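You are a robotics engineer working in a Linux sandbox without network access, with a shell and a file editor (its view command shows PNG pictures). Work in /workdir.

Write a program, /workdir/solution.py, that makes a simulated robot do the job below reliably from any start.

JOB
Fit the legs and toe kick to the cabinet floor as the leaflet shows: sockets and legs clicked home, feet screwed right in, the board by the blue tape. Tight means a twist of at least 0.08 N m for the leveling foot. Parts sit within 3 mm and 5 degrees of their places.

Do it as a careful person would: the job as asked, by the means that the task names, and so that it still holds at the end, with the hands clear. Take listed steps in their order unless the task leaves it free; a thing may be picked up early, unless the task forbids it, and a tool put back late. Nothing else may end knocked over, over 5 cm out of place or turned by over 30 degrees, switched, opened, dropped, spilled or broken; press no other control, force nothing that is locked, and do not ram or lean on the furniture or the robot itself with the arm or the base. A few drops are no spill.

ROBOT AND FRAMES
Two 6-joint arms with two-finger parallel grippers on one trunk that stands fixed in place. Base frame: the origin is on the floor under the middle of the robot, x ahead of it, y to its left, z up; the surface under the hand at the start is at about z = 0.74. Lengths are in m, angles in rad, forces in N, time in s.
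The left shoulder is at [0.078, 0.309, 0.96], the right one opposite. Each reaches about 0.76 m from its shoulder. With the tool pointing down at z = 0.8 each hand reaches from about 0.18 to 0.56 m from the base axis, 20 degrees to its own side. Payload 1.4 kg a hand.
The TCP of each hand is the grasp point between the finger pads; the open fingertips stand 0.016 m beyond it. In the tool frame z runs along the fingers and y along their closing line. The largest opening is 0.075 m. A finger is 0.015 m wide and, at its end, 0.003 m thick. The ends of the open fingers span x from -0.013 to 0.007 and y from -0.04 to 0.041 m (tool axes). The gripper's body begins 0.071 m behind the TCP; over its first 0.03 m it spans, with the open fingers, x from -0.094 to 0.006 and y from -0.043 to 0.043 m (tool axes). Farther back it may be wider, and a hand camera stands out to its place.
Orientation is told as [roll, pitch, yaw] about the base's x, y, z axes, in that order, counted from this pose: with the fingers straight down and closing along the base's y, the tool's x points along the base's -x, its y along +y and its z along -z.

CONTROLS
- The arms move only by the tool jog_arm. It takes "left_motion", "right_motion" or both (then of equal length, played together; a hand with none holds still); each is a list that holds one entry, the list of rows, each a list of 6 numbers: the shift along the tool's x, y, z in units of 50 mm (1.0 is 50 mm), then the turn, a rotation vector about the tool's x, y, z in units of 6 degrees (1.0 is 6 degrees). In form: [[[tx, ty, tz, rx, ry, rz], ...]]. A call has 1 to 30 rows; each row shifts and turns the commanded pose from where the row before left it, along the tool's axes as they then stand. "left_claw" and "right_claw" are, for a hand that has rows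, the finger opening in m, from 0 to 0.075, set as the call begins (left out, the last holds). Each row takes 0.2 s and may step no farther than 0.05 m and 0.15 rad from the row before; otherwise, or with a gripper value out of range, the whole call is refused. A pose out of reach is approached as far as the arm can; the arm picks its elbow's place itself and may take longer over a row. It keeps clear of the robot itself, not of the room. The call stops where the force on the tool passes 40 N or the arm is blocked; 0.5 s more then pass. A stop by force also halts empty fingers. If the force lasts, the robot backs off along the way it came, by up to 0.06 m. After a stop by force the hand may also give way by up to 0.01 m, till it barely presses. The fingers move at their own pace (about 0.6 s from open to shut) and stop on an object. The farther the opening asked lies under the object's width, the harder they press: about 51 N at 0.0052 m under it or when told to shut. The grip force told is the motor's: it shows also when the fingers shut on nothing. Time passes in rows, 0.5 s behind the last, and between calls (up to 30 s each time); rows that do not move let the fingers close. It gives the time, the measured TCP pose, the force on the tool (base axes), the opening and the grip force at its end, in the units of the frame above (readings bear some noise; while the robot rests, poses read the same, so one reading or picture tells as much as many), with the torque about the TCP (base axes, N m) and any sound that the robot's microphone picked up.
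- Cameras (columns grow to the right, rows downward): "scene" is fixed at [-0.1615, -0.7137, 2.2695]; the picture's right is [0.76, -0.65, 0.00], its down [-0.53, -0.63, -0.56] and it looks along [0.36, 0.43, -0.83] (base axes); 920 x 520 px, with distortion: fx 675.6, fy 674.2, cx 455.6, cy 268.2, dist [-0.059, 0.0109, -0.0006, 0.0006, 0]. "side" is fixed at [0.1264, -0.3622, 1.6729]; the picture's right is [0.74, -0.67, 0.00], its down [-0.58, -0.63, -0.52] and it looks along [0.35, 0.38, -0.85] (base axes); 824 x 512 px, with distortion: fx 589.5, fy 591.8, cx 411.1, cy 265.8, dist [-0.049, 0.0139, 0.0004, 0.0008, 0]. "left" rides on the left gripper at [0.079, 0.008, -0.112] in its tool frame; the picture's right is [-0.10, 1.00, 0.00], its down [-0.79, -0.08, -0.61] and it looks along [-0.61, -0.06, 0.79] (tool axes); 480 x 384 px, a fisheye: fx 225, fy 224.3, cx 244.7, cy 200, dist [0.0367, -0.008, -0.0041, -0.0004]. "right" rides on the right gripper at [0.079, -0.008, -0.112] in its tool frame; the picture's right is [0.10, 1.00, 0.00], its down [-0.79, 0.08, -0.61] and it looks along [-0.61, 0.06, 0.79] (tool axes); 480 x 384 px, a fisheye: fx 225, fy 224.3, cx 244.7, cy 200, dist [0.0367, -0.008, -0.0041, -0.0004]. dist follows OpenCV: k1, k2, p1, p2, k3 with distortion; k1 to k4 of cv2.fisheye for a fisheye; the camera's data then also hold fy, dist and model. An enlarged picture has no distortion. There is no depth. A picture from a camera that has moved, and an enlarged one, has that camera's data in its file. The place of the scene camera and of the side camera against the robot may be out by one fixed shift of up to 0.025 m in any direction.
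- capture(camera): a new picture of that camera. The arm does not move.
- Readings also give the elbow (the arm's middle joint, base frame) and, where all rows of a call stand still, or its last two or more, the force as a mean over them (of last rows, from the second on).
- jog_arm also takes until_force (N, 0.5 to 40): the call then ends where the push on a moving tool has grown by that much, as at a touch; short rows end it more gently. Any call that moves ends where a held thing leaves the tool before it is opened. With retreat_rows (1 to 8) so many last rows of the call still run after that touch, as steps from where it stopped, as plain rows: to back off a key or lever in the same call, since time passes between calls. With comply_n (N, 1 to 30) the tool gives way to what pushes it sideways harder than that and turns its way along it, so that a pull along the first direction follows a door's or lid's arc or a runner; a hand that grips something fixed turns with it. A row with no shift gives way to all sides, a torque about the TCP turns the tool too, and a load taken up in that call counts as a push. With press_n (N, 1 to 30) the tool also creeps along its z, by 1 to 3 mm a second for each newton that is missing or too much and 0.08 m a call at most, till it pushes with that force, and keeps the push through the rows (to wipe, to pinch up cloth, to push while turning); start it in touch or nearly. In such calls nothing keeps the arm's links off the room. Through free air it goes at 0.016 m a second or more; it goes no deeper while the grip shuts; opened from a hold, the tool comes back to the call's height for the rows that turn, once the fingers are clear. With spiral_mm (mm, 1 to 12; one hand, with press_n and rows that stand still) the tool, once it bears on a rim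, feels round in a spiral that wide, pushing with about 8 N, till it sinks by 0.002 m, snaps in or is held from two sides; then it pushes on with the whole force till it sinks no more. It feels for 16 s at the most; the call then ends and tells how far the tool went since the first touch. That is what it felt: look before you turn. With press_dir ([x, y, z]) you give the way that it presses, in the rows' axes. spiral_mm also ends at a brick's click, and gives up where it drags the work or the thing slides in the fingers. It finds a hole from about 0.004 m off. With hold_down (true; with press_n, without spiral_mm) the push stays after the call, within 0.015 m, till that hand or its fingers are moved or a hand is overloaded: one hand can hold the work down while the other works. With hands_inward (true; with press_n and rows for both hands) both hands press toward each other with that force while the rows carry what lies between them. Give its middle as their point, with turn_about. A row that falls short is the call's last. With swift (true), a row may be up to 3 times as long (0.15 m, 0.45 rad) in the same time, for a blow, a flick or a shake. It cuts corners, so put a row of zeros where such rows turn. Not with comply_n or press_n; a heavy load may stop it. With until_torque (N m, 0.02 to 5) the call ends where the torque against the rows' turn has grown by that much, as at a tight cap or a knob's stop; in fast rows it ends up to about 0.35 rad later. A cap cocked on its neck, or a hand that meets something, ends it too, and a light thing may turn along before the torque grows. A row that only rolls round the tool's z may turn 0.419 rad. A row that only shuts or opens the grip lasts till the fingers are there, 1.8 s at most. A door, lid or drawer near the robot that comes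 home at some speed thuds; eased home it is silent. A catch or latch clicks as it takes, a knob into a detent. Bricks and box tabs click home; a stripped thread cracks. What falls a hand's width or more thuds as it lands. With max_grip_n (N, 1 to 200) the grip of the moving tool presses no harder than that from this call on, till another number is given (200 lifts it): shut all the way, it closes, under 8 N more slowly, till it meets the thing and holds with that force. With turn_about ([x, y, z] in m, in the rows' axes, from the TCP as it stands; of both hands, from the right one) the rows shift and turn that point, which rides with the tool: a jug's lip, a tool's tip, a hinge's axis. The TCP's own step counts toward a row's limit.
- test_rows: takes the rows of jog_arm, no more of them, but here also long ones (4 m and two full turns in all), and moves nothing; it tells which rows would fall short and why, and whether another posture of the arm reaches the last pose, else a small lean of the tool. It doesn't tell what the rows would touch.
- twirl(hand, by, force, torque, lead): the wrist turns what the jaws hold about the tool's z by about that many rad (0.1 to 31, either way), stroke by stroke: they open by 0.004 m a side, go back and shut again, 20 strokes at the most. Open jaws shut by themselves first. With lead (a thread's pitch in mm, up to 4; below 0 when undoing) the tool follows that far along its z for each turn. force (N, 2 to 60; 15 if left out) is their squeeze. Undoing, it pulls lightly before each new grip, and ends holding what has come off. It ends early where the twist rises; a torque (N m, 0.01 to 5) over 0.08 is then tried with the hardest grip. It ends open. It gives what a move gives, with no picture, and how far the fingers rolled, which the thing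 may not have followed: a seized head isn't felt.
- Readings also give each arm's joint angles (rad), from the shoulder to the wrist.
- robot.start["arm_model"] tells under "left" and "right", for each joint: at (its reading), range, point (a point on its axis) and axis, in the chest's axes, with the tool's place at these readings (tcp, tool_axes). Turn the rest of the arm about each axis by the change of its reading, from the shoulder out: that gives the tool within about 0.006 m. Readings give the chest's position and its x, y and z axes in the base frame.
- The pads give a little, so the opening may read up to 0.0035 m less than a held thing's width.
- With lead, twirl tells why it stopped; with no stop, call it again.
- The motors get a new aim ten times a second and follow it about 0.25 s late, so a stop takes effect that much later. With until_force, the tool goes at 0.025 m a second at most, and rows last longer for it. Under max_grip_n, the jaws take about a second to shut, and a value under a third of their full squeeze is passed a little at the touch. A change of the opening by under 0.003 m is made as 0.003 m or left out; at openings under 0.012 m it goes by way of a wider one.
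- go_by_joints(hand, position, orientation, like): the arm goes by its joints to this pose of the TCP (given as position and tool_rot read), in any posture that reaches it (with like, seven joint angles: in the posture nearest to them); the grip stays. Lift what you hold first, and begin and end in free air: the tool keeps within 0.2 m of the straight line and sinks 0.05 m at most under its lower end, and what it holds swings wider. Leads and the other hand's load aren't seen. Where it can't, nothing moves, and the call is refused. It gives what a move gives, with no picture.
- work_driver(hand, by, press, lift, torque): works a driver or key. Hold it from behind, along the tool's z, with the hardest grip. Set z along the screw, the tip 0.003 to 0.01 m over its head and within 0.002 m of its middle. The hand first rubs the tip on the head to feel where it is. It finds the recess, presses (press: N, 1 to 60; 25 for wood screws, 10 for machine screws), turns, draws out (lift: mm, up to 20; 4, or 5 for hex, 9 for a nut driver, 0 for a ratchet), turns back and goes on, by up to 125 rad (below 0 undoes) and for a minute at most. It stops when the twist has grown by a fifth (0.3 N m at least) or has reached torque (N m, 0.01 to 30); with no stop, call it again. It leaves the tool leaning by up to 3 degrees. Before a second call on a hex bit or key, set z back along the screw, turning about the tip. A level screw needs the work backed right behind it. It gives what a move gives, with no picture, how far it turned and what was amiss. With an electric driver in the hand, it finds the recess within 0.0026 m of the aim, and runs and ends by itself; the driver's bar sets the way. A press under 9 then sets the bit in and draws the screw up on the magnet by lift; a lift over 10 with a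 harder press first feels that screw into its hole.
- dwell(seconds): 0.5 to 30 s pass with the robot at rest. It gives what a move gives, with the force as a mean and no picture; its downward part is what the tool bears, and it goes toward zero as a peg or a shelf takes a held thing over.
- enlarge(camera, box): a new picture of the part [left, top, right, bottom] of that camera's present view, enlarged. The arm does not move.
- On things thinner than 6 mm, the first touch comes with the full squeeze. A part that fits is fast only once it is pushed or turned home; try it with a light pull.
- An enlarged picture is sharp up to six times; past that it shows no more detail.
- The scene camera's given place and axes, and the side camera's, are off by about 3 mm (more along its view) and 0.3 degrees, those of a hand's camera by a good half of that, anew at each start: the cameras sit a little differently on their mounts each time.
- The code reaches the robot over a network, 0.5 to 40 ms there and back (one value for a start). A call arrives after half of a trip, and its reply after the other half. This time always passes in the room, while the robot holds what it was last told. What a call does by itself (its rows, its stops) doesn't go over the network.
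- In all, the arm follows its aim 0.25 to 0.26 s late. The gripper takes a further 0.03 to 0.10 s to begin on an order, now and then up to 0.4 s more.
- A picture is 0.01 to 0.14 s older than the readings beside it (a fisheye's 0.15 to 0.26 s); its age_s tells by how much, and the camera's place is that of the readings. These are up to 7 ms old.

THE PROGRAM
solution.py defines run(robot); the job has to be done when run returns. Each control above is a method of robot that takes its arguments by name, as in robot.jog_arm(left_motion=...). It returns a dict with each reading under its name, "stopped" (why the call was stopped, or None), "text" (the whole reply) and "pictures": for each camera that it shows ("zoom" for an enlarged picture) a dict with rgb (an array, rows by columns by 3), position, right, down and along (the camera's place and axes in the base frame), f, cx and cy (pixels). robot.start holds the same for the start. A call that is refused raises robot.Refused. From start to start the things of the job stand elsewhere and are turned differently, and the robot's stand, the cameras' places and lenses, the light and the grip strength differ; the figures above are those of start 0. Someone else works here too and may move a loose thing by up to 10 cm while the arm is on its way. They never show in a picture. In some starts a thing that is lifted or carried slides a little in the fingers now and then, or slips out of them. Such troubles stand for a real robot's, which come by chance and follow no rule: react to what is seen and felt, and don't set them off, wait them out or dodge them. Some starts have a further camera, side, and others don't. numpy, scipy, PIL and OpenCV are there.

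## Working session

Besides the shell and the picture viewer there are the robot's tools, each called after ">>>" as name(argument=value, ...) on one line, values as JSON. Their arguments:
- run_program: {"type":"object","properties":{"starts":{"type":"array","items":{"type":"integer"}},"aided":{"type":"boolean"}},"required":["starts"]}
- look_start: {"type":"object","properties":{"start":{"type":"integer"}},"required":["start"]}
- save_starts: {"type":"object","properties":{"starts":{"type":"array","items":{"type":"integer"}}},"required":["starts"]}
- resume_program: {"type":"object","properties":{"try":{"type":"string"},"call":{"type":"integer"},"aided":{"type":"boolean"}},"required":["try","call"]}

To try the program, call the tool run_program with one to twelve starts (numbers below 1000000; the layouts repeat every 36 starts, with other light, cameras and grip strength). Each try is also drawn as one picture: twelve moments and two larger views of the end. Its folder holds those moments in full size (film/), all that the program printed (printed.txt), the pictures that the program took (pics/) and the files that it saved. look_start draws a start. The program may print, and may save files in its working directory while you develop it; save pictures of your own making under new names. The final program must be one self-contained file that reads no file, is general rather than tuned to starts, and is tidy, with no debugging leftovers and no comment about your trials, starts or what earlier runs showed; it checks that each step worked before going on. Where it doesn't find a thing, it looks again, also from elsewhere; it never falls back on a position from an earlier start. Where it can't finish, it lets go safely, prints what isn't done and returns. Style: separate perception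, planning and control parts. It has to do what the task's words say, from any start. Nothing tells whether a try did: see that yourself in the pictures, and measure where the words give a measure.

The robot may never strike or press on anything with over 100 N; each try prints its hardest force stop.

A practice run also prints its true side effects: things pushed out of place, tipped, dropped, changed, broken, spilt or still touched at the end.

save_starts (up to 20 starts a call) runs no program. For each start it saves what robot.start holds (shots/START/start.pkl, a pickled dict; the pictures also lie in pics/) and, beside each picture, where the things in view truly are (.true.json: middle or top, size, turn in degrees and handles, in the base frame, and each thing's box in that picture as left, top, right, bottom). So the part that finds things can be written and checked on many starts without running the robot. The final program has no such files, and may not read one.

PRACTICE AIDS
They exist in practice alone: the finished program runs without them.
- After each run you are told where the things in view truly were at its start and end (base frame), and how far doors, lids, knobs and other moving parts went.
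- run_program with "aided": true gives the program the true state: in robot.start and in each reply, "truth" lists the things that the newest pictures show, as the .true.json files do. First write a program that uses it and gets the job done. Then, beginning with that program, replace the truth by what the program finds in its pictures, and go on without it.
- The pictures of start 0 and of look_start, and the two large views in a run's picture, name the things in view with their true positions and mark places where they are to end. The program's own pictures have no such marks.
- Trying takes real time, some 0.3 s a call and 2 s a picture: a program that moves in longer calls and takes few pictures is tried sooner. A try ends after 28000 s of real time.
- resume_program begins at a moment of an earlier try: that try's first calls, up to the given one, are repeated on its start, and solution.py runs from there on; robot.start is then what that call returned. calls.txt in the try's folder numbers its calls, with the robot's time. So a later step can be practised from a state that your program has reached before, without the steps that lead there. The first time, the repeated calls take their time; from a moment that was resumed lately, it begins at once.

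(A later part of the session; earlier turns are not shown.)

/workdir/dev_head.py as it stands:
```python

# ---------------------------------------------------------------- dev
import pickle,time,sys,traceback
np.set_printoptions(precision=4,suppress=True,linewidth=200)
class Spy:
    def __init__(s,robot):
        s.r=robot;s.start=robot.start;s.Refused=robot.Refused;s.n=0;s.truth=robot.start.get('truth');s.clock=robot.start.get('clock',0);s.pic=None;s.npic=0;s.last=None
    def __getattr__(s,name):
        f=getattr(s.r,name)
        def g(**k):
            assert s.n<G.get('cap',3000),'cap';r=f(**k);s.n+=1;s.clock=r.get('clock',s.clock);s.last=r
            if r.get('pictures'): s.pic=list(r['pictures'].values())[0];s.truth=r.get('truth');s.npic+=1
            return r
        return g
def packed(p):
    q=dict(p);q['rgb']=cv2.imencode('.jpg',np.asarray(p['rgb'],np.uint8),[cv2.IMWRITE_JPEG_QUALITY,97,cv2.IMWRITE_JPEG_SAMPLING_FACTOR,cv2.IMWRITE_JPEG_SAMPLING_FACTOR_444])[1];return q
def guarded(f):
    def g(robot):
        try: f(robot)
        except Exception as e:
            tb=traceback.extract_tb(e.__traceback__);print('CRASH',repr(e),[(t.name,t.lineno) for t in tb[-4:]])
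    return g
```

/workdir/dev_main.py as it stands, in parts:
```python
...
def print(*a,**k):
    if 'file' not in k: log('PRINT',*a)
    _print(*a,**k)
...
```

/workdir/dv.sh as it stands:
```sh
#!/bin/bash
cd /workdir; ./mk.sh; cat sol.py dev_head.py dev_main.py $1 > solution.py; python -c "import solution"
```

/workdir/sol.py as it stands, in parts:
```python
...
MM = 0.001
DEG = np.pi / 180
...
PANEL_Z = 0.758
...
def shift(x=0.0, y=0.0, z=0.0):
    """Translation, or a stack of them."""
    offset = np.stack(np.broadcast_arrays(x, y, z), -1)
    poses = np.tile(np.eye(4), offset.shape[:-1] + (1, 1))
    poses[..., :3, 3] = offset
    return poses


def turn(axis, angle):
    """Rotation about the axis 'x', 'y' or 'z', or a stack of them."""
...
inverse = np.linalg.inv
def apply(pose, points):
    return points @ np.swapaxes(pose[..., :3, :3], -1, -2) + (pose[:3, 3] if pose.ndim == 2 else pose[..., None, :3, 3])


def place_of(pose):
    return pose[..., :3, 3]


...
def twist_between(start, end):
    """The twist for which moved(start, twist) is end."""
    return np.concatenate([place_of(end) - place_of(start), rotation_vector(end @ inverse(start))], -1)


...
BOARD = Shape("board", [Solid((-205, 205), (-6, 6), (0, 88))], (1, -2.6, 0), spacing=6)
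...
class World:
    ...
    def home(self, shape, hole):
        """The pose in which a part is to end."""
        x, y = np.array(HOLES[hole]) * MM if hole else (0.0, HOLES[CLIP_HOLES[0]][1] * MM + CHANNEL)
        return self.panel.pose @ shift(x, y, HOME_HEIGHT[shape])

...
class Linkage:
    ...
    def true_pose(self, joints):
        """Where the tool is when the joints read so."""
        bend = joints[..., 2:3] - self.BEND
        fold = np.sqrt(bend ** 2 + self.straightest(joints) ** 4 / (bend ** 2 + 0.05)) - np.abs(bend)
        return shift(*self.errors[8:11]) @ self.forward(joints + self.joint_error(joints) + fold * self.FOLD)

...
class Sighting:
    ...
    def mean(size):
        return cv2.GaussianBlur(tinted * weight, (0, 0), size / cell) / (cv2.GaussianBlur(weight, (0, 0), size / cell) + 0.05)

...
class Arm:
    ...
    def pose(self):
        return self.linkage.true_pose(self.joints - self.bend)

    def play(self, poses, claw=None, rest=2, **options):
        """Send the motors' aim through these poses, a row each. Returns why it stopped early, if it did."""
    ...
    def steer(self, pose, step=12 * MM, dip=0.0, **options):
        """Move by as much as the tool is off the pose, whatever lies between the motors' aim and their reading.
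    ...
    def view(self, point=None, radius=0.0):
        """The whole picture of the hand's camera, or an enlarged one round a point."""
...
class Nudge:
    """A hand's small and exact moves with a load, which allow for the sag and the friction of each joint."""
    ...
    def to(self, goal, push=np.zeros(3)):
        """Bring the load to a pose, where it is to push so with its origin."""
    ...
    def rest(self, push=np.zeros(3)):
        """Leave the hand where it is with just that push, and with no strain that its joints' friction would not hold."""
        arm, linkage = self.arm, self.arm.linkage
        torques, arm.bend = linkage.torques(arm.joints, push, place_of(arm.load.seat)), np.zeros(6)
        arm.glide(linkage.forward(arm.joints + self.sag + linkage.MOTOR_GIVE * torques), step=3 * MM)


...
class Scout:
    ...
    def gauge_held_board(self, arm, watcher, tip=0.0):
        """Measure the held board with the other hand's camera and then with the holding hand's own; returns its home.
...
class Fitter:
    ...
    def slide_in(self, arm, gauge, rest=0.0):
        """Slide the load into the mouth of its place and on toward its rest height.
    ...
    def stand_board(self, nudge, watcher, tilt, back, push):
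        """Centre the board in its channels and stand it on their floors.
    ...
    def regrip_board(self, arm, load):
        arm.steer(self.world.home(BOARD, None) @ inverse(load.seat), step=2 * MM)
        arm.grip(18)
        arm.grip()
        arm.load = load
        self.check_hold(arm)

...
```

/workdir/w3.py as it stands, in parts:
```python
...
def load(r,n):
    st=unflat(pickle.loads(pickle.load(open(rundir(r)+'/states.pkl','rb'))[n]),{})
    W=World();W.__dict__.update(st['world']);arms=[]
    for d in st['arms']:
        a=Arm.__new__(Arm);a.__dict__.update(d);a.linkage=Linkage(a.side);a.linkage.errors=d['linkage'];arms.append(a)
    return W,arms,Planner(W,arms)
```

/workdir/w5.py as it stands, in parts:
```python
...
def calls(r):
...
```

```bash
cd /workdir; python - <<'EOF'
import pickle,numpy as np
for s in (28,5,23,11):
    R=pickle.load(open('runs/039_start%d/trials.pkl'%s,'rb'));print(s)
    for r in R[:4]: print('  ',r['F'].round(1),[tuple(map(float,c)) for c in r['held'][1]],[tuple(map(float,c)) for c in r['truth'][1]])
EOF
sed -n '/^SOCKET = /,/^CLIP_LEAD/p' src/a_base.py; grep -n "board\|PRINT\|  !" runs/039_start28/log.txt | grep -v " see " | cut -c1-190 | tail -60 | head -40
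```

```text
28
   [-1.1  1.5  1.7] [(13.0, 20.0, 2.0, -1.0), (11.0, 20.0, 0.0, -1.0)] [(12.0, 21.0, 4.0, -1.0), (11.0, 20.0, 0.0, -1.0)]
   [-1.  -1.   1.3] [(13.0, 20.0, 2.0, -1.0), (11.0, 20.0, 0.0, -1.0)] [(12.0, 21.0, 3.0, -1.0), (11.0, 20.0, 0.0, -1.0)]
   [-0.5  3.7  4.6] [(13.0, 21.0, 3.0, -1.0), (11.0, 20.0, 0.0, -1.0)] [(12.0, 21.0, 3.0, -1.0), (11.0, 20.0, 1.0, -1.0)]
   [-0.9  1.1  0.2] [(12.0, 20.0, 2.0, -1.0), (11.0, 20.0, 0.0, -1.0)] [(12.0, 20.0, 2.0, 0.0), (11.0, 20.0, 0.0, 0.0)]
5
   [-0.4 -3.9 -2.3] [(11.0, 20.0, 1.0, 0.0), (12.0, 21.0, 3.0, 0.0)] [(12.0, 22.0, 8.0, 0.0), (12.0, 21.0, 6.0, 1.0)]
   [-0.4 -3.6  0.5] [(12.0, 22.0, 9.0, 1.0), (12.0, 21.0, 6.0, 0.0)] [(11.0, 21.0, 4.0, 0.0), (11.0, 20.0, 2.0, 0.0)]
23
   [-0.2  4.1  1.6] [(13.0, 20.0, 2.0, 0.0), (12.0, 20.0, 1.0, 0.0)] [(13.0, 20.0, 2.0, 0.0), (12.0, 20.0, 1.0, 0.0)]
   [-0.6  0.1  0.4] [(13.1, 20.0, 1.0, 0.0), (12.0, 21.0, 4.0, 0.0)] [(13.1, 20.0, 1.0, 0.0), (12.0, 21.0, 4.0, 0.0)]
   [-0.2 -2.7  0.1] [(13.0, 21.0, 4.0, 0.0), (12.1, 21.0, 3.0, 0.0)] [(13.0, 22.0, 7.0, 0.0), (12.1, 21.0, 5.0, 0.0)]
   [-0.6  0.1  1.8] [(13.1, 21.0, 5.0, 0.0), (12.0, 21.0, 4.0, 0.0)] [(13.1, 21.0, 6.0, 0.0), (12.0, 21.0, 4.0, 0.0)]
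11
   [ 0.1 -4.7 -2.2] [(12.0, 20.0, 0.0, 0.0), (12.0, 20.0, 2.0, 0.0)] [(11.0, 21.0, 4.0, 0.0), (12.0, 21.0, 5.0, 0.0)]
   [ 0.  -4.7 -1.7] [(12.0, 20.0, 1.0, 0.0), (12.0, 20.0, 1.0, 0.0)] [(12.0, 20.0, 2.0, 0.0), (12.0, 20.0, 2.0, 0.0)]
   [ 0.2 -4.8 -2.4] [(12.0, 20.0, 0.0, 0.0), (12.0, 20.0, 2.0, 0.0)] [(12.0, 21.0, 5.0, 0.0), (12.0, 21.0, 5.0, 0.0)]
   [-0.  -4.1 -2. ] [(12.0, 20.0, 0.0, 0.0), (12.0, 20.0, 1.0, 0.0)] [(11.0, 21.0, 4.0, 0.0), (12.0, 21.0, 5.0, 0.0)]
SOCKET = Shape("socket", [cylinder(21, 18, 42.8), cylinder(27, 13.8, 18), cylinder(7, 0.7, 13.8)], DARK,
               [circle(16.4, 42.4, 30)], rests=[(32, 0), (103, 0), (180, 0)])
LEG = Shape("leg", [cylinder(16, 0.8, 79.2)], DARK, [circle(11.3, 79.2, 24)], rests=[(90, 0)])  # its upper end is the open one
LEG_FLIPPED = shift(0, 0, 80 * MM) @ turn("x", np.pi)
FOOT = Shape("foot", [cylinder(25.3, 25, 37.8), cylinder(10.9, 0.8, 25)], [(-3, 0, 3), (-3, -1.5, 3)],
             [circle(15.7, 38, 30)], rests=[(60, 0), (180, 0)])
CLIP = Shape("clip", [cylinder(25.5, 0, 18)] + [Solid((-12, 12), y, (0, top)) for y, top in [
    ((27.2, 48.5), 4), ((27.2, 31.2), 24), ((44.5, 48.5), 24), ((27.2, 28), 30.2), ((47.7, 48.5), 30.2)]],
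    (4, -4, 0), [circle(21.5, 18, 40)], rests=[(90, -17), (90, -163), (167, 90), (90, -90)])
CLIP_RING, CLIP_CHANNEL = Shape("ring", CLIP.solids[:1], CLIP.tints), Shape("channel", CLIP.solids[1:], CLIP.tints)
BOARD = Shape("board", [Solid((-205, 205), (-6, 6), (0, 88))], (1, -2.6, 0), spacing=6)
LEAFLET = Shape("leaflet", [Solid((-215, 215), (-25, 305), (-110, 6))], (0.6, 0, 1.4), [rectangle((-210, 210), (0, 297), 6)], 6, flat=True)
LEAFLET_LEAN = shift(0, 0, 18 * MM) @ turn("x", 61 * DEG)
RACK = Shape("rack", [Solid((-19, 19), (-175, 175), (0, 15))], spacing=99)
ROBOT_BEAM = Shape("robot", [Solid((-100, 155), (-420, 420), (770, 865)), Solid((-100, 40), (-60, 60), (770, 1600))], spacing=999)

# Height of each part's origin over the panel when it is home, and how deep it goes into what takes it.
HOME_HEIGHT = {SOCKET: -13 * MM, CLIP: 5 * MM, LEG: 5 * MM, FOOT: 61 * MM, BOARD: 9 * MM}
DEPTH = {SOCKET: 13 * MM, CLIP: 25 * MM, LEG: 25 * MM, FOOT: 24 * MM, BOARD: 27 * MM}
PLACES = {SOCKET: list(HOLES), CLIP: CLIP_HOLES, LEG: list(HOLES), FOOT: list(HOLES), BOARD: [None]}  # in the leaflet's order
CLICKING = (SOCKET, LEG)
RECEIVER = {CLIP: SOCKET, LEG: SOCKET, FOOT: LEG}
TIPS = {BOARD: np.array([(-0.155, 0, 0), (0.155, 0, 0)])}  # the points that go in first, where that is not the origin
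RACK_SPAN = 536 * MM  # between the two strips in which sockets and feet are laid out
CHANNEL = 37.8 * MM  # from the middle of a clip's ring to the middle of its channel
CLIP_LEAD = 3 * DEG  # a clip is set this far anticlockwise of its home, since tightening the foot takes it along
2:  38   78.2 find_board
3:  41   87.8     find_board > [-1.9 185.8 -18.1][0.1 -0.0 -0.6] T:board[-0.8 185.0 26.0] t0 y-1
5:  77  130.0 board@[670.9 123.1 783.9]/0 True
25:  85  147.7       ! 4 (left hand): the force on the tool changed by as much as w | None 
49: 113  192.5       !  | snap [[-0.6, 0.3, 16.9]]
82: 143  235.1       ! 3 (left hand): the force on the tool changed by as much as w | None 
86: 146  240.4       !  | snap [[-1.7, 1.0, 15.3]]
104: 168  294.4       ! 4 (right hand): the force on the tool changed by as much as  | None 
125: 195  333.0       ! 7 (left hand): the force on the tool changed by as much as w | None 
138: 211  372.6       ! 3 (right hand): the force on the tool changed by as much as  | None 
167: 243  430.3       ! 7 (right hand): the force on the tool changed by as much as  | None 
176: 251  439.1 CHECKPOINT board
177: 251  439.1 find_board
180: 255  451.3     find_board > [-4.8 215.8 -18.0][0.1 0.0 0.1] T:board[-4.0 216.0 26.0] t0 y0
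181: 255  451.3 take_board left board@[670.8 122.5 784.0]/0 c10.5 lean20 al20 final
189: 274  482.5       ! 3 (left hand): the held thing left the tool; the commanded p | None 
191: 275  484.1 PRINT Setback: the board slipped out of the hand.
197: 281  491.9 CHECKPOINT board
198: 281  491.9 find_board
203: 283  494.0     find_board > [25.0 231.2 -18.1][0.2 -0.0 5.5] T:board[-5.0 214.0 40.0] t7 y0
204: 283  494.0 take_board left board@[686.0 92.7 783.9]/0 c11.4 lean20 al20 final
209: 297  524.3       ! 4 (left hand): the force on the tool passed its limit at 40  | None 
217: 306  539.6     gauge_held_board > [35.0 156.7 80.8][36.8 -4.3 6.8] F[ 2. -0. -3.] T:board[3.0 251.0 117.0] t36 y4
218: 306  539.6 insert_board left
225: 316  557.8     gauge_held_board > [-3.0 25.3 55.8][13.7 0.5 2.0] F[-2.  0. -2.] T:board[-32.0 132.0 104.0] t13 y1
231: 320  562.3     gauge_held_board > [0.2 2.7 30.2][4.3 -0.4 0.6] F[-0.  0. -2.] T:board[-28.0 117.0 78.0] t4 y0
237: 324  565.0     gauge_held_board > [0.1 -0.9 29.4][4.3 -0.4 0.3] F[-1.  0. -3.] T:board[-28.0 113.0 78.0] t4 y0
243: 328  567.8     gauge_held_board > [-0.6 -1.7 32.1][4.1 -0.6 -0.3] F[-4.  0. -2.] T:board[-28.0 113.0 81.0] t3 y-1
268: 361  620.6     gauge_held_board > [5.1 0.4 4.3][3.3 -0.3 -0.2] F[-2.  0. -3.] T:board[-21.0 115.0 55.0] t2 y0
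272: 380  646.7     gauge_held_board > [0.1 -0.2 1.3][1.7 0.1 -0.3] F[-4.  0. -2.] T:board[-25.0 115.0 54.0] t1 y0
276: 399  673.0     gauge_held_board > [-2.0 -1.0 0.6][0.0 -0.1 -0.2] F[4. 0. 1.] T:board[-26.0 116.0 53.0] t0 y0
280: 418  699.8     gauge_held_board > [-3.2 -0.9 2.0][0.1 -0.1 -0.1] F[-0.  0. -3.] T:board[-27.0 115.0 55.0] t0 y0
284: 437  726.0     gauge_held_board > [-1.7 -1.0 0.9][0.0 0.0 -0.1] F[-1.  0. -3.] T:board[-24.0 115.0 53.0] t0 y0
288: 456  752.6     gauge_held_board > [-1.2 -0.5 0.9][0.3 -0.1 -0.3] F[-3.  0. -2.] T:board[-25.0 116.0 53.0] t0 y0
292: 475  778.0     gauge_held_board > [-0.1 -0.5 0.6][0.2 -0.0 -0.3] F[-0.  0. -0.] T:board[-25.0 116.0 54.0] t0 y0
296: 494  803.6     gauge_held_board > [-1.8 -0.4 1.1][0.4 0.1 -0.2] F[ 0.  0. -1.] T:board[-25.0 116.0 53.0] t0 y0
300: 513  830.3     gauge_held_board > [-0.1 -0.8 2.3][0.5 0.2 -0.3] F[-2.  0. -2.] T:board[-24.0 115.0 54.0] t0 y0
304: 532  856.4     gauge_held_board > [-0.3 -0.8 1.2][0.2 -0.1 -0.2] F[ 2. -0. -1.] T:board[-25.0 115.0 53.0] t0 y0
308: 551  882.2     gauge_held_board > [-2.2 -1.1 1.1][0.3 -0.2 -0.2] F[-1.  0. -2.] T:board[-28.0 115.0 53.0] t0 y0
312: 570  908.6     gauge_held_board > [-1.9 -1.0 0.6][0.1 -0.3 -0.2] F[ 3. -0. -1.] T:board[-27.0 115.0 53.0] t0 y0
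```

```bash
cd /workdir; ls runs/039_start1 runs/039_start1/film; python -c "
from PIL import Image
im=Image.open('runs/039_start1/film.png');print(im.size)"; cat start0/pics/000_scene.json | head -40; ls start0 start0/pics
```

```text
runs/039_start1:
calls.pkl
calls.txt
film
film.png
log.txt
pics
printed.txt
solution.py
states.pkl
trials.pkl
views.pkl

runs/039_start1/film:
00_0s.png
01_27s.png
02_69s.png
03_93s.png
04_119s.png
05_152s.png
06_203s.png
07_256s.png
08_322s.png
09_399s.png
10_523s.png
11_626s.png
(1280, 1000)
{"position": [-0.1615, -0.7137, 2.2695], "right": [0.7638, -0.6454, 0.0], "down": [-0.5342, -0.6322, -0.5612], "along": [0.3622, 0.4286, -0.8277], "f": 675.6, "cx": 455.6, "cy": 268.2, "fy": 674.2, "dist": [-0.059, 0.0109, -0.0006, 0.0006, 0], "model": "radial", "age_s": 0.087}start0:
pics

start0/pics:
000_left.json
000_left.png
000_right.json
000_right.png
000_scene.json
000_scene.png
000_side.json
000_side.png
```

View /workdir/runs/039_start1/film.png

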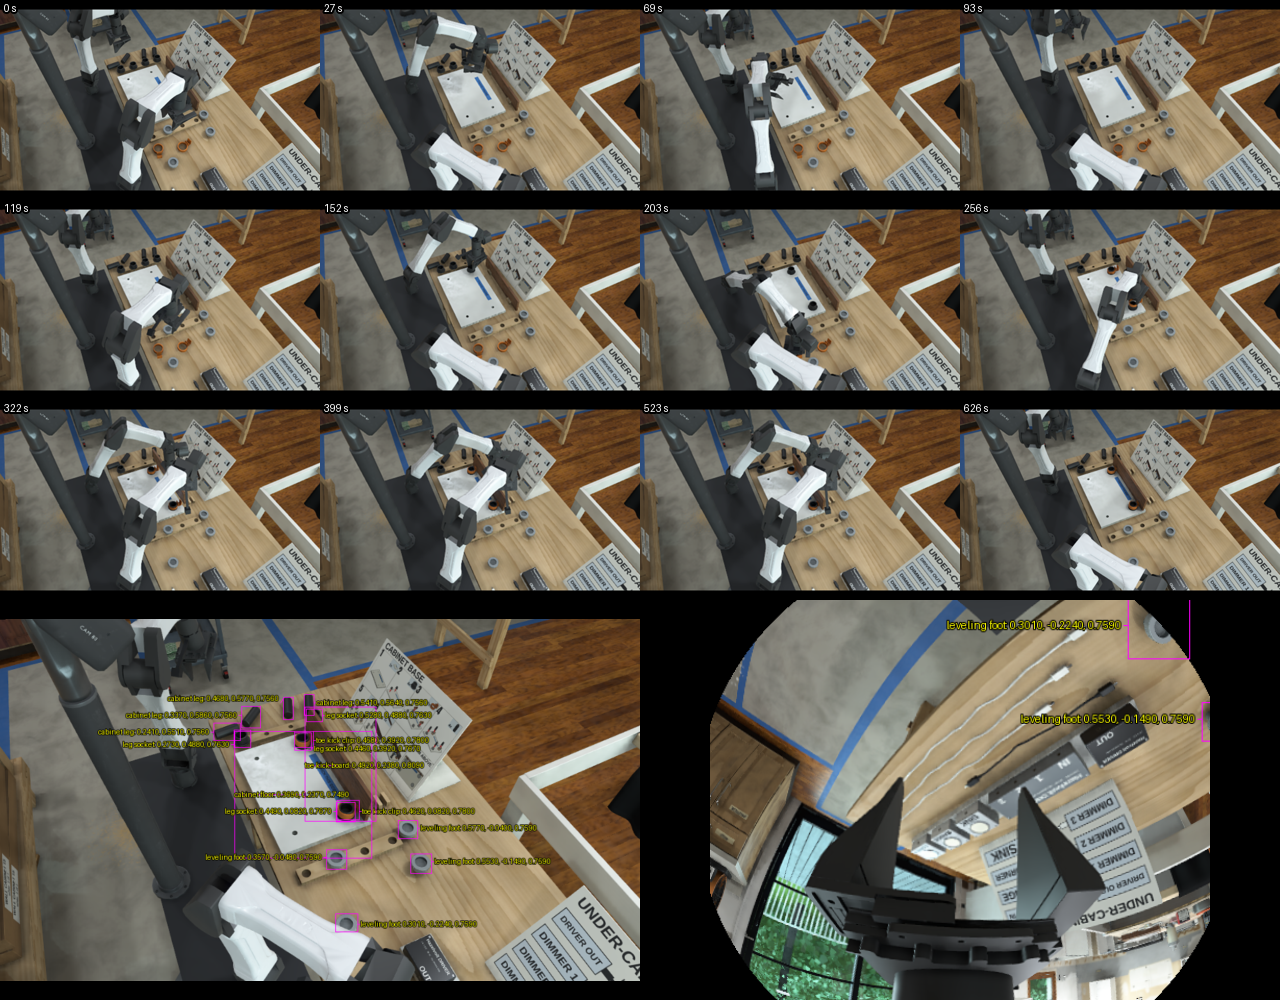

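```bash
cd /workdir; ls; ls v | head -50; ls runs | head -20; ls runs/001*/pics | head -30
```

```text
__pycache__
cal.pkl
cal2.pkl
dev_1.py
dev_2.py
dev_b.py
dev_c.py
dev_head.py
dev_lean.py
dev_main.py
dev_r.py
dev_s.py
dev_survey.py
dev_t.py
dev_x.py
dev_y.py
devcam.py
devexp.py
devkin.py
devlib.py
dv.sh
e1.py
e2.py
ed.py
lg.sh
lib_truth.py
log.txt
m0.txt
m1.txt
mk.sh
mock.py
pics
runs
shots
show_truth.py
sol.py
solution.py
src
src_bak1
src_bak2
src_bak3
src_bak4
src_bak5
src_bak6
src_bak7
src_bak8
start0
t1.py
t2.py
t3.py
t4.py
t5.py
t6.py
t7.py
t8.py
t9.py
u1.py
u2.py
u3.py
u4.py
u5.py
u6.py
u7.py
u8.py
u9.py
v
w0.py
w1.py
w2.py
w3.py
w4.py
w5.py
w6.py
x1.py
x10.py
x11.py
x12.py
x13.py
x14.py
x15.py
x16.py
x17.py
x18.py
x19.py
x2.py
x20.py
x21.py
x22.py
x23.py
x24.py
x25.py
x26.py
x27.py
x28.py
x29.py
x3.py
x30.py
x31.py
x32.py
x33.py
x34.py
x35.py
x4.py
x40.py
x5.py
x6.py
x7.py
x8.py
x9.py
y1.py
y2.py
z1.py
z2.py
z3.py
z4.py
z5.py
D4.pkl
a.png
b.png
clip4.png
mont.png
o1
o2
obst.png
scene0.png
scene1.png
scene2.png
side0.png
side1.png
side2.png
x24.pkl
x27_0.pkl
x27_1.pkl
003_start9
004_start4
005_start0
006_start3
007_start4
008_start4
009_start25
010_start25
011_start25
012_start25
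013_start25
014_start25
015_start25
016_start25
017_start25
018_start25
018_start3
018_start4
018_start9
019_start0ls: cannot access 'runs/001*/pics': No such file or directory
```

```bash
cd /workdir; ls pics | head; ls runs/003_start9/pics | head -40; ls runs/004_start4/pics | head -20
```

```text
000_left.json
000_left.png
000_right.json
000_right.png
000_scene.json
000_scene.png
000_side.json
000_side.png
001_zoom.json
001_zoom.png
002_zoom.json
002_zoom.png
003_zoom.json
003_zoom.png
004_zoom.json
004_zoom.png
005_zoom.json
005_zoom.png
006_zoom.json
006_zoom.png
007_zoom.json
007_zoom.png
008_zoom.json
008_zoom.png
000_left.json
000_left.png
000_right.json
000_right.png
000_scene.json
000_scene.png
000_side.json
000_side.png
```

```bash
cd /workdir; python - <<'EOF'
from PIL import Image
ims=[Image.open('runs/003_start9/pics/%03d_zoom.png'%k) for k in range(1,9)]
print([i.size for i in ims])
W=Image.new('RGB',(4*300,2*240))
for k,i in enumerate(ims): W.paste(i.resize((300,240)),(k%4*300,k//4*240))
W.save('v/lf_mont.png')
EOF
```

```text
[(920, 518), (920, 518), (920, 518), (920, 518), (824, 511), (824, 511), (824, 511), (824, 511)]
```

View /workdir/v/lf_mont.png

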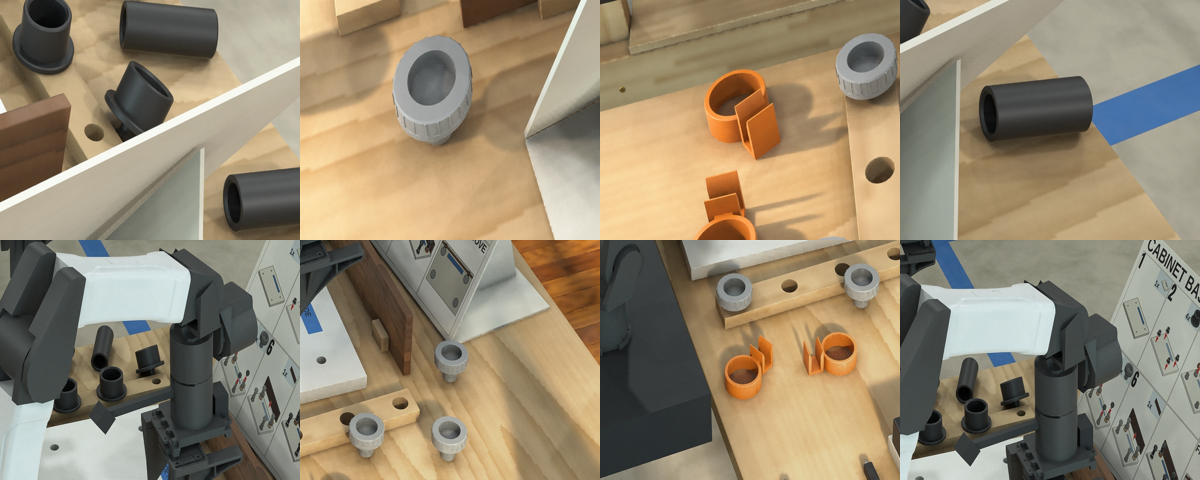

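```bash
cd /workdir; cat > solution.py <<'EOF'
def run(robot):
    for box in ([520,30,700,250],[530,70,620,170],[590,100,680,200],[520,120,610,210],[570,160,660,250]):
        robot.enlarge(camera="scene",box=box)
EOF
```

```text
(no output)
```

>>> run_program(starts=[1], aided=true)

```text
start 1: the program ran to its end; ended at 0 s after 5 calls; force stops 0; side effects: none; picture: runs/040_start1/film.png
truly, at the start (base frame, m): cabinet floor middle [0.369, 0.237, 0.749], turned -89.0 degrees; toe kick clip middle [0.267, -0.13, 0.755], turned 165.0 degrees; toe kick clip middle [0.398, -0.156, 0.755], turned -74.0 degrees; toe kick board middle [0.568, 0.22, 0.784], turned -90.0 degrees; leg socket middle [0.273, 0.488, 0.763], turned -90.0 degrees; cabinet leg middle [0.241, 0.551, 0.756], turned -175.0 degrees; leveling foot middle [0.301, -0.224, 0.759], turned -151.0 degrees; leg socket middle [0.358, 0.488, 0.763], turned -90.0 degrees; cabinet leg middle [0.337, 0.586, 0.756], turned 44.0 degrees; leveling foot middle [0.357, -0.048, 0.759], turned -90.0 degrees; leg socket middle [0.443, 0.488, 0.763], turned -90.0 degrees; cabinet leg middle [0.468, 0.577, 0.756], turned 71.0 degrees; leveling foot middle [0.553, -0.149, 0.759], turned 47.0 degrees; leg socket middle [0.528, 0.488, 0.763], turned -90.0 degrees; cabinet leg middle [0.541, 0.564, 0.756], turned 70.0 degrees; leveling foot middle [0.577, -0.04, 0.759], turned 72.0 degrees
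truly, at the end (base frame, m): cabinet floor middle [0.369, 0.237, 0.749], turned -89.0 degrees; toe kick clip middle [0.267, -0.13, 0.755], turned 165.0 degrees; toe kick clip middle [0.398, -0.156, 0.755], turned -74.0 degrees; toe kick board middle [0.568, 0.22, 0.784], turned -90.0 degrees; leg socket middle [0.273, 0.488, 0.763], turned -90.0 degrees; cabinet leg middle [0.241, 0.551, 0.756], turned -175.0 degrees; leveling foot middle [0.301, -0.224, 0.759], turned -151.0 degrees; leg socket middle [0.358, 0.488, 0.763], turned -90.0 degrees; cabinet leg middle [0.337, 0.586, 0.756], turned 44.0 degrees; leveling foot middle [0.357, -0.048, 0.759], turned -90.0 degrees; leg socket middle [0.443, 0.488, 0.763], turned -90.0 degrees; cabinet leg middle [0.468, 0.577, 0.756], turned 71.0 degrees; leveling foot middle [0.553, -0.149, 0.759], turned 47.0 degrees; leg socket middle [0.528, 0.488, 0.763], turned -90.0 degrees; cabinet leg middle [0.541, 0.564, 0.756], turned 70.0 degrees; leveling foot middle [0.577, -0.04, 0.759], turned 72.0 degrees
```

View /workdir/runs/040_start1/pics/001_zoom.png

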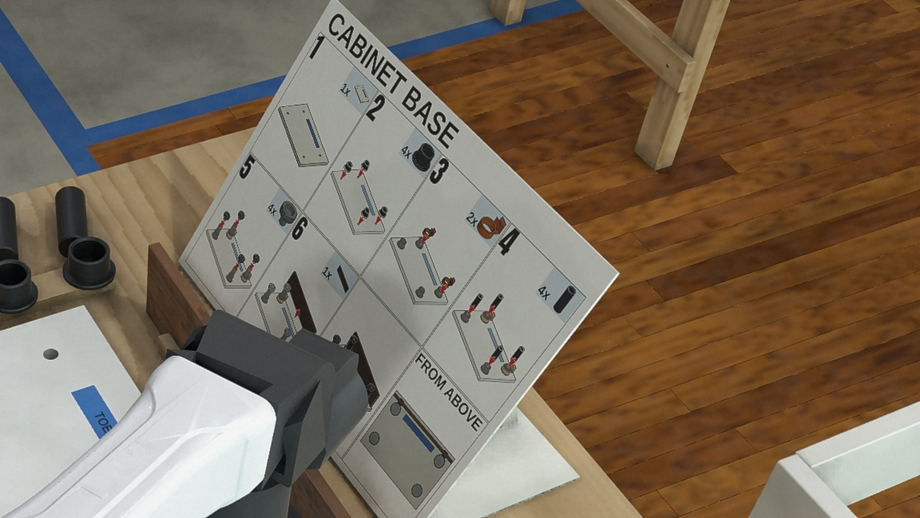

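View /workdir/runs/040_start1/pics/004_zoom.png

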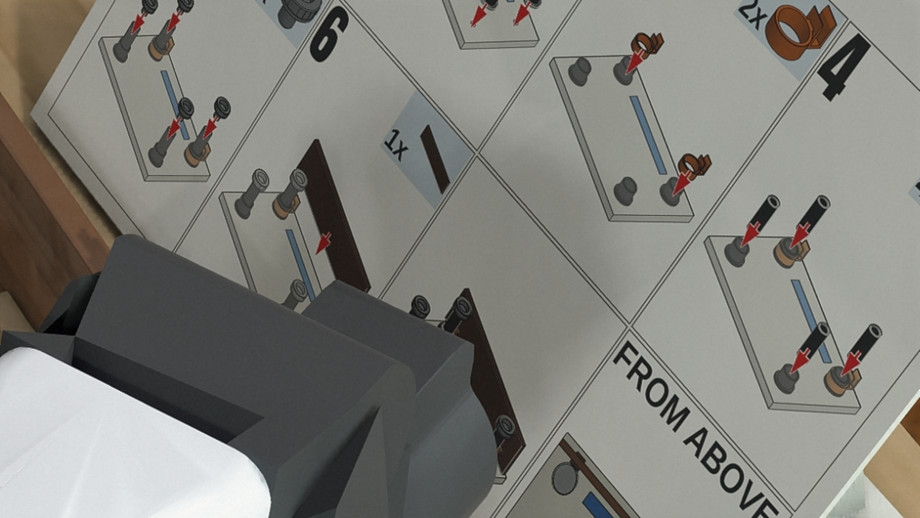

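```bash
cd /workdir; grep -l "ajar" runs/03*/printed.txt; for f in $(grep -l ajar runs/03*/printed.txt); do cut -c1-150 $f | head -34; done; cat dev_r.py; cat dev_x.py | tail -20; grep -n "CHECKPOINT seated" runs/039*/log.txt
```

```text
runs/036_start11/printed.txt
(2.7, 3, 5, 5, 3) F[-0.  5. -2.] B 3.6 112.4 55 t2 C [(10, 20, 0, 0), (11, 20, 0, 0)]
  ajar 16.7 [-0.0 -0.2 0.4] B 4.6 114.4 53 t2 C [(11, 21, 3, 0), (12, 21, 3, 0)]
  laid [0.2 4.5 3.9] B 4.7 117.4 52 t2 C [(12, 21, 6, 0), (12, 21, 4, 0)]
  OPEN B 4.8 121.4 51 t9 C [(12, 21, 6, 0), (12, 21, 6, 0)]
(2.7, 3, 5, 5, 3) F[ 1.  4. -3.] B 1.6 113.5 54 t1 C [(10, 20, 0, 0), (11, 20, 0, 0)]
  ajar 16.7 [0.3 -0.0 0.4] B 0.7 115.5 53 t0 C [(11, 21, 3, 0), (12, 21, 4, 0)]
  laid [-0.4 4.1 2.8] B 0.7 117.5 52 t3 C [(11, 21, 6, 0), (12, 21, 6, 0)]
  OPEN B 0.8 121.5 51 t8 C [(12, 22, 7, 0), (12, 21, 6, 0)]
(2, 3, 5, 4, 2.5) F[ 1.  4. -2.] B 0.6 113.5 55 t2 C [(10, 20, 0, 0), (11, 20, 0, 0)]
  ajar 15.6 [1.0 1.3 1.7] B 0.7 115.5 53 t0 C [(11, 21, 3, 0), (12, 21, 4, 0)]
  laid [0.6 2.9 2.8] B 0.7 116.5 52 t1 C [(11, 21, 4, 0), (12, 21, 5, 0)]
  OPEN B 0.8 121.5 51 t9 C [(12, 22, 8, 0), (12, 21, 6, 0)]
(2, 3, 5, 4, 2.5) F[ 0.  4. -3.] B 0.7 116.5 55 t1 C [(12, 20, 0, 0), (13, 20, 0, 0)]
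  ajar 15.6 [-0.3 1.4 0.9] B -0.3 117.5 52 t2 C [(12, 21, 6, 0), (12, 21, 4, 0)]
  laid [-0.2 2.2 1.7] B -0.3 118.5 52 t3 C [(12, 21, 6, 0), (12, 21, 5, 0)]
  OPEN B -0.3 120.5 51 t7 C [(12, 22, 7, 0), (12, 21, 6, 0)]
(3.2, 4, 6, 6, 3.5) F[-0.  4. -3.] B 0.6 113.5 53 t2 C [(10, 20, 0, 0), (11, 20, 0, 0)]
  ajar 17.7 [-0.1 0.6 0.6] B 0.7 115.5 53 t0 C [(11, 21, 4, 0), (12, 21, 4, 0)]
  laid [0.1 4.9 3.3] B 0.7 117.5 52 t3 C [(12, 22, 7, 0), (12, 21, 6, 0)]
  OPEN B 0.8 122.5 51 t11 C [(12, 22, 8, 0), (12, 21, 6, 0)]
(3.2, 4, 6, 6, 3.5) F[-0.  4. -3.] B -1.4 112.5 53 t2 C [(10, 20, 0, 0), (11, 20, 0, 0)]
  ajar 17.7 [-0.1 1.2 0.2] B -1.3 115.5 53 t0 C [(11, 21, 4, 0), (12, 21, 4, 0)]
  laid [0.4 4.2 3.1] B -1.3 117.5 52 t2 C [(11, 22, 6, 0), (12, 21, 6, 0)]
  OPEN B -1.2 121.5 51 t8 C [(12, 22, 8, 0), (12, 21, 6, 0)]
t 711 n 432 fitted 12
@guarded
def run(robot):
    job=setup(robot)
    key=round(robot.start['clock'],1)
    folder,n=min(RESUME,key=lambda r:abs(r[2]-key))[:2]
    restore(job,'/workdir/runs/'+folder,n);G['spy'].n+=n;G['pic0']=len(robot.start.get('pictures') or {})
    for a in job.arms: a.note(robot.start)
    try:
        G['verbose']=1;G['flex']=FLEX
        job.TRIES=3
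        STEP(job)
    finally: finish(job)
RESUME=[('033_start11',321,413.6)]
FLEX=False
def STEP(job): fine_tests(job,fine_start(job),[(1.5,1,5,3),(1.5,1,5,3),(1.5,.5,5,3),(1.5,.5,5,3),(2.2,1,5,3),(2.2,1,5,3),(1,.7,5,3),(1,.7,5,3)])
runs/039_start0/log.txt:234: 307  454.1 CHECKPOINT seated
runs/039_start1/log.txt:174: 240  337.6 CHECKPOINT seated
runs/039_start11/log.txt:192: 253  370.0 CHECKPOINT seated
runs/039_start15/log.txt:258: 303  433.6 CHECKPOINT seated
runs/039_start18/log.txt:208: 283  456.7 CHECKPOINT seated
runs/039_start23/log.txt:219: 293  460.7 CHECKPOINT seated
runs/039_start27/log.txt:255: 306  481.0 CHECKPOINT seated
runs/039_start28/log.txt:267: 357  619.2 CHECKPOINT seated
runs/039_start5/log.txt:226: 303  486.1 CHECKPOINT seated
runs/039_start6/log.txt:191: 250  343.2 CHECKPOINT seated
```

```bash
cd /workdir; cat > dev_f.py <<'EOF'
def rt(job,w):
    w.view();T=G['spy'].truth;T=T['things'] if isinstance(T,dict) else T
    f=[t for t in T if t['name']=='cabinet floor'][0];P=shift(*f['centre'][:2],PANEL_Z)@turn('z',f['yaw']*DEG)
    def near(n): return sorted([(apply(inverse(P),np.array(t['centre']))/MM,t) for t in T if t['name']==n and abs(apply(inverse(P),np.array(t['centre']))[0])<.17 and abs(apply(inverse(P),np.array(t['centre']))[1]-.1)<.05],key=lambda x:x[0][0])
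    S=near('leg socket');C=near('toe kick clip');B=near('toe kick board');o=np.mean([p for p,_ in S],0)*[1,1,0]-[0,78,0] if len(S)==2 else np.zeros(3)
    return ' '.join('%.0f %.0f t%d'%(*(p-o)[1:],t['tilt']) for p,t in B)+' c'+','.join('%.0f/%d'%(p[1]-s[1],t['tilt']) for (p,t),(s,_) in zip(C,S))
def restart(job):
    F,S,W=job.fitter,job.scout,job.world;arm=job.holder;w=[a for a in job.arms if a is not arm][0]
    arm.steer(shift(0,0,40*MM)@arm.pose,step=4*MM);n=Nudge(arm)
    F.slide_in(arm,lambda:S.gauge_held_board(arm,w));return n,w
def funnel(job,n,w,tests):
    F,S,W=job.fitter,job.scout,job.world;arm=n.arm;load=arm.load
    for k,(tilt,back,push,gap,way) in enumerate(tests):
        if k: F.regrip_board(arm,load)
        F.stand_board(n,w,tilt,back,push);home=W.home(BOARD,None)
        def at(): t=twist_between(np.eye(4),inverse(home)@arm.linkage.true_pose(arm.joints)@load.seat);return '(%.1f %.1f r%.1f)'%(t[1]/MM,t[2]/MM,t[3]/DEG)
        s=[str((tilt,back,push,gap,way)),at(),rt(job,w)]
        arm.play([],claw=gap*MM,rest=5);s+=['| ajar %.1f'%(arm.width/MM),rt(job,w)]
        n.rest();p0=arm.pose@load.seat
        for y in np.arange(1,way+.1,1): n.to(shift(*y*MM*home[:3,1])@p0)
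        s+=['| laid %.1f %.1f'%tuple((place_of(arm.pose@load.seat)-place_of(p0))@home[:3,1:3]/MM),rt(job,w)]
        arm.play([],claw=38*MM,rest=12);s+=['| OPEN',rt(job,w)];print(*s)
EOF
cat > dev_x.py <<'EOF'
RESUME=[('039_start11',253,370.0)]
FLEX=False
def STEP(job): G['verbose']=0;funnel(job,*restart(job),[(-2.5,0,3,17,4),(-2.5,0,3,17,4),(-1.5,0,3,16,4),(-1.5,0,3,16,4),(-1,1,3,16,4),(-1,1,3,16,4),(0,1,3,15.2,3),(0,1,3,15.2,3)])
EOF
cat dev_f.py dev_x.py dev_r.py > dev_y.py; ./dv.sh dev_y.py
```

```text
(no output)
```

>>> resume_program(try="039_start11", call=253, aided=true)

```text
start 11: the program ran to its end; ended at 639 s after 218 calls; force stops 0; side effects: none; picture: runs/041_start11/film.png
truly, at the start (base frame, m): cabinet floor middle [0.38, 0.276, 0.749], turned -89.0 degrees; toe kick clip middle [0.33, -0.102, 0.755], turned -80.0 degrees; toe kick clip middle [0.447, -0.115, 0.755], turned -105.0 degrees; toe kick board middle [0.567, 0.281, 0.784], turned -90.0 degrees; leg socket middle [0.273, 0.538, 0.763], turned -90.0 degrees; cabinet leg middle [0.249, 0.644, 0.756], turned -5.0 degrees; leveling foot middle [0.445, -0.206, 0.759], turned -47.0 degrees; leg socket middle [0.358, 0.538, 0.763], turned -90.0 degrees; cabinet leg middle [0.367, 0.622, 0.756], turned 22.0 degrees; leveling foot middle [0.638, 0.022, 0.759], turned -5.0 degrees; leg socket middle [0.443, 0.538, 0.763], turned -90.0 degrees; cabinet leg middle [0.479, 0.603, 0.756], turned 115.0 degrees; leveling foot middle [0.229, -0.004, 0.759], turned 121.0 degrees; leg socket middle [0.528, 0.538, 0.763], turned -90.0 degrees; cabinet leg middle [0.597, 0.616, 0.756], turned -76.0 degrees; leveling foot middle [0.61, -0.122, 0.759], turned -61.0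 degrees
truly, at the end (base frame, m): cabinet floor middle [0.38, 0.276, 0.749], turned -89.0 degrees; toe kick clip middle [0.468, 0.432, 0.779], turned -89.0 degrees; toe kick clip middle [0.474, 0.122, 0.779], turned -89.0 degrees; toe kick board middle [0.502, 0.279, 0.81], turned -89.0 degrees; leg socket middle [0.462, 0.122, 0.767], turned -165.0 degrees; cabinet leg middle [0.249, 0.644, 0.756], turned -5.0 degrees; leveling foot middle [0.445, -0.206, 0.759], turned -47.0 degrees; leg socket middle [0.456, 0.432, 0.767], turned -103.0 degrees; cabinet leg middle [0.367, 0.622, 0.756], turned 22.0 degrees; leveling foot middle [0.638, 0.022, 0.759], turned -5.0 degrees; leg socket middle [0.443, 0.538, 0.763], turned -90.0 degrees; cabinet leg middle [0.479, 0.603, 0.756], turned 115.0 degrees; leveling foot middle [0.229, -0.004, 0.759], turned 121.0 degrees; leg socket middle [0.528, 0.538, 0.763], turned -90.0 degrees; cabinet leg middle [0.597, 0.616, 0.756], turned -76.0 degrees; leveling foot middle [0.61, -0.122, 0.759], turned -61.0 degrees
(-2.5, 0, 3, 17, 4) (1.2 0.3 r2.2) 115 53 t2 c12/1,12/3 | ajar 16.7 116 52 t1 c12/3,12/3 | laid 5.8 1.4 119 52 t5 c11/4,12/5 | OPEN 119 52 t5 c11/4,12/5
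(-2.5, 0, 3, 17, 4) (0.9 0.0 r1.9) 115 53 t1 c11/0,12/2 | ajar 16.7 116 53 t1 c11/3,12/3 | laid 5.7 1.2 119 52 t5 c11/4,12/5 | OPEN 119 52 t5 c11/4,12/5
(-1.5, 0, 3, 16, 4) (1.5 0.7 r0.8) 116 54 t1 c12/0,12/1 | ajar 15.6 118 52 t3 c11/4,12/5 | laid 4.3 2.6 120 52 t7 c11/4,12/5 | OPEN 119 52 t5 c11/4,12/5
(-1.5, 0, 3, 16, 4) (1.4 -0.1 r0.5) 116 53 t0 c11/0,12/1 | ajar 15.6 118 52 t3 c11/4,12/5 | laid 3.9 2.5 120 52 t7 c11/4,12/5 | OPEN 119 52 t5 c11/4,12/5
(-1, 1, 3, 16, 4) (2.2 0.1 r0.2) 117 54 t0 c12/0,12/1 | ajar 15.6 118 52 t4 c11/4,12/5 | laid 4.4 3.5 121 52 t9 c12/4,12/5 | OPEN 121 52 t9 c12/4,12/5
(-1, 1, 3, 16, 4) (0.7 0.2 r0.1) 116 53 t0 c11/0,12/1 | ajar 15.6 117 52 t2 c11/4,12/5 | laid 4.8 5.1 120 52 t6 c12/4,12/5 | OPEN 119 52 t5 c12/4,12/5
(0, 1, 3, 15.2, 3) (1.1 0.9 r-0.8) 117 53 t1 c11/4,12/1 | ajar 15.0 118 52 t4 c11/4,12/5 | laid 3.0 3.7 120 52 t6 c12/4,12/5 | OPEN 119 52 t5 c12/4,12/5
(0, 1, 3, 15.2, 3) (1.6 0.2 r-0.9) 117 53 t1 c12/0,12/1 | ajar 15.0 119 52 t4 c12/4,12/5 | laid 4.5 6.2 121 52 t9 c12/5,12/5 | OPEN 121 52 t9 c12/5,12/5
t 639 n 471 fitted 12
```

```bash
cd /workdir; grep -n "CHECKPOINT\|grip >" runs/039_start11/log.txt | head -14; sed -n '/    def stroke/,/    def rake/p' src/c_plan.py; sed -n 1,43p src/c_plan.py; python - <<'EOF'
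import pickle
C=pickle.load(open('runs/039_start11/calls.pkl','rb'))
print([(c[0],c[4].get(c[1]+'_width'),c[4].get(c[1]+'_gripper_force')) for c in C if 85<c[0]<125])
EOF
```

```text
21:  79  129.6 CHECKPOINT room
22:  79  129.6 CHECKPOINT socket left tape-side
28:  87  146.6     grip > w 40.8
50: 108  167.6 CHECKPOINT socket right tape-side
55: 113  176.6     grip > w 39.8
80: 139  203.5 CHECKPOINT clip left tape-side
86: 146  215.4     grip > w 50.0
108: 168  240.8 CHECKPOINT clip right tape-side
117: 177  260.2 CHECKPOINT clip right tape-side
123: 184  271.2     grip > w 50.0
148: 206  293.4 CHECKPOINT board
157: 213  309.2     grip > w 12.2
158: 221  320.8     grip > w 11.9
166: 228  332.7 CHECKPOINT board
    def stroke(self, foot):
        """The arm, the grasp at the start and the angle of the longest clockwise stroke on a fitted foot."""
        step, best = 5 * DEG, (-np.inf,)
        spins = -np.arange(0, 4 * np.pi - 1e-6, step)
        for arm, pitch in itertools.product(self.arms, np.arange(-20, 41, 5) * DEG):
            grasps = grasp_pose(FOOT_GRIP, pitch, 5 * MM, spins[:len(spins) // 2])
            costs = np.tile(self.pose_costs(arm, foot.pose @ grasps, opening_for(FOOT_WIDTH), 12 * MM, [foot]), 2)
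            for first, count in itertools.product(range(len(grasps)), range(7, 26, 3)):
                merit = 2.5 * np.log(count - 1) - costs[first:first + count].mean() - 0.5 * costs[first:first + count].max()
                if merit > best[0]:
                    best = merit, arm, grasps[first], (count - 1) * step
        if len(best) == 1:
            raise Setback("no hand can turn the foot")
        return best[1:]

    def rake(self, things):


# ======================================================================================
# Planning
# ======================================================================================

SLACK = 0.08  # joint travel kept in reserve
HOVER = 30 * MM  # height from which a part is approached
CAMERA = np.array([79, 0, -112]) * MM  # about where the hand's camera sits in the tool frame


def grasp_pose(height, pitch, depth, spin=0.0):
    """The tool's pose in a part's frame when the pads touch it at that height, depth past the TCP."""
    return turn("z", spin) @ shift(0, 0, height) @ turn("y", -pitch) @ FINGERS_DOWN @ shift(1 * MM, 0, -depth)


class Grasps:
    """The ways to hold a shape. poses[hold, spin] is the tool's pose in the shape's frame.

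    A hold fixes the band that is gripped and the pitch of the fingers against the shape's axis. A band is given by
    its height, its width, the depth of the pads' touch (all in millimetres) and an extra cost. A round shape may be
    taken and set down at any spin about its axis; for another, the spin is part of the hold.
    """

    def __init__(self, shape, bands, pitches):
        holds = list(itertools.product(bands, pitches))
        poses = np.array([grasp_pose(height * MM, pitch * DEG, depth * MM, SPINS) for (height, _, depth, _), pitch in holds])
        widths, costs = np.array([(width * MM, extra) for (_, width, _, extra), _ in holds]).T
        if not shape.round:
            poses, costs, widths = poses.reshape(-1, 1, 4, 4), costs.repeat(len(SPINS)), widths.repeat(len(SPINS))
        free = []
        for pose, width in zip(poses[:, 0], widths):
            balls = hand_balls(width + 6 * MM)
            free.append((shape.distance(apply(pose, balls[:, :3])) - balls[:, 3]).min() > 1.5 * MM)
        self.poses, self.costs, self.widths = poses[free], costs[free], widths[free]
        self.blind = unit(place_of(self.poses[:, 0] @ shift(*CAMERA)) - shape.middle)[:, 2] > np.cos(15 * DEG)  # it hides its own place


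SPINS = np.arange(0, 360, 15) * DEG
PITCHES = [-50, -40, -30, -20, -10, 0, 10, 20, 28, 36, 44, 50, 55, 59, 64]
SIDEWAYS = [-135, -120, -105, -90, -75, -60, 70, 80, 90, 105, 120, 130, 140, 150]
GRASPS = {
    SOCKET: Grasps(SOCKET, [(33, 42, 6, 0), (36, 42, 9, 0.3), (16, 54, 10, 5)], PITCHES + SIDEWAYS + [180]),
[(87, 0.0408, 53.0), (88, 0.0408, 53.2), (90, 0.0408, 52.8), (94, 0.0408, 52.9), (97, 0.0408, 52.9), (98, 0.0408, 53.0), (99, 0.0408, 53.0), (100, 0.0408, 52.8), (101, 0.0408, 52.9), (102, 0.0408, 52.8), (103, 0.0408, 53.0), (104, 0.0408, 53.0), (105, 0.0619, 0.1), (106, 0.0619, 0.1), (109, 0.0619, 0.0), (111, 0.0619, 0.0), (113, 0.0398, 53.3), (114, 0.0398, 52.5), (116, 0.0398, 53.0), (120, 0.0398, 53.0), (123, 0.0398, 52.9)]
```

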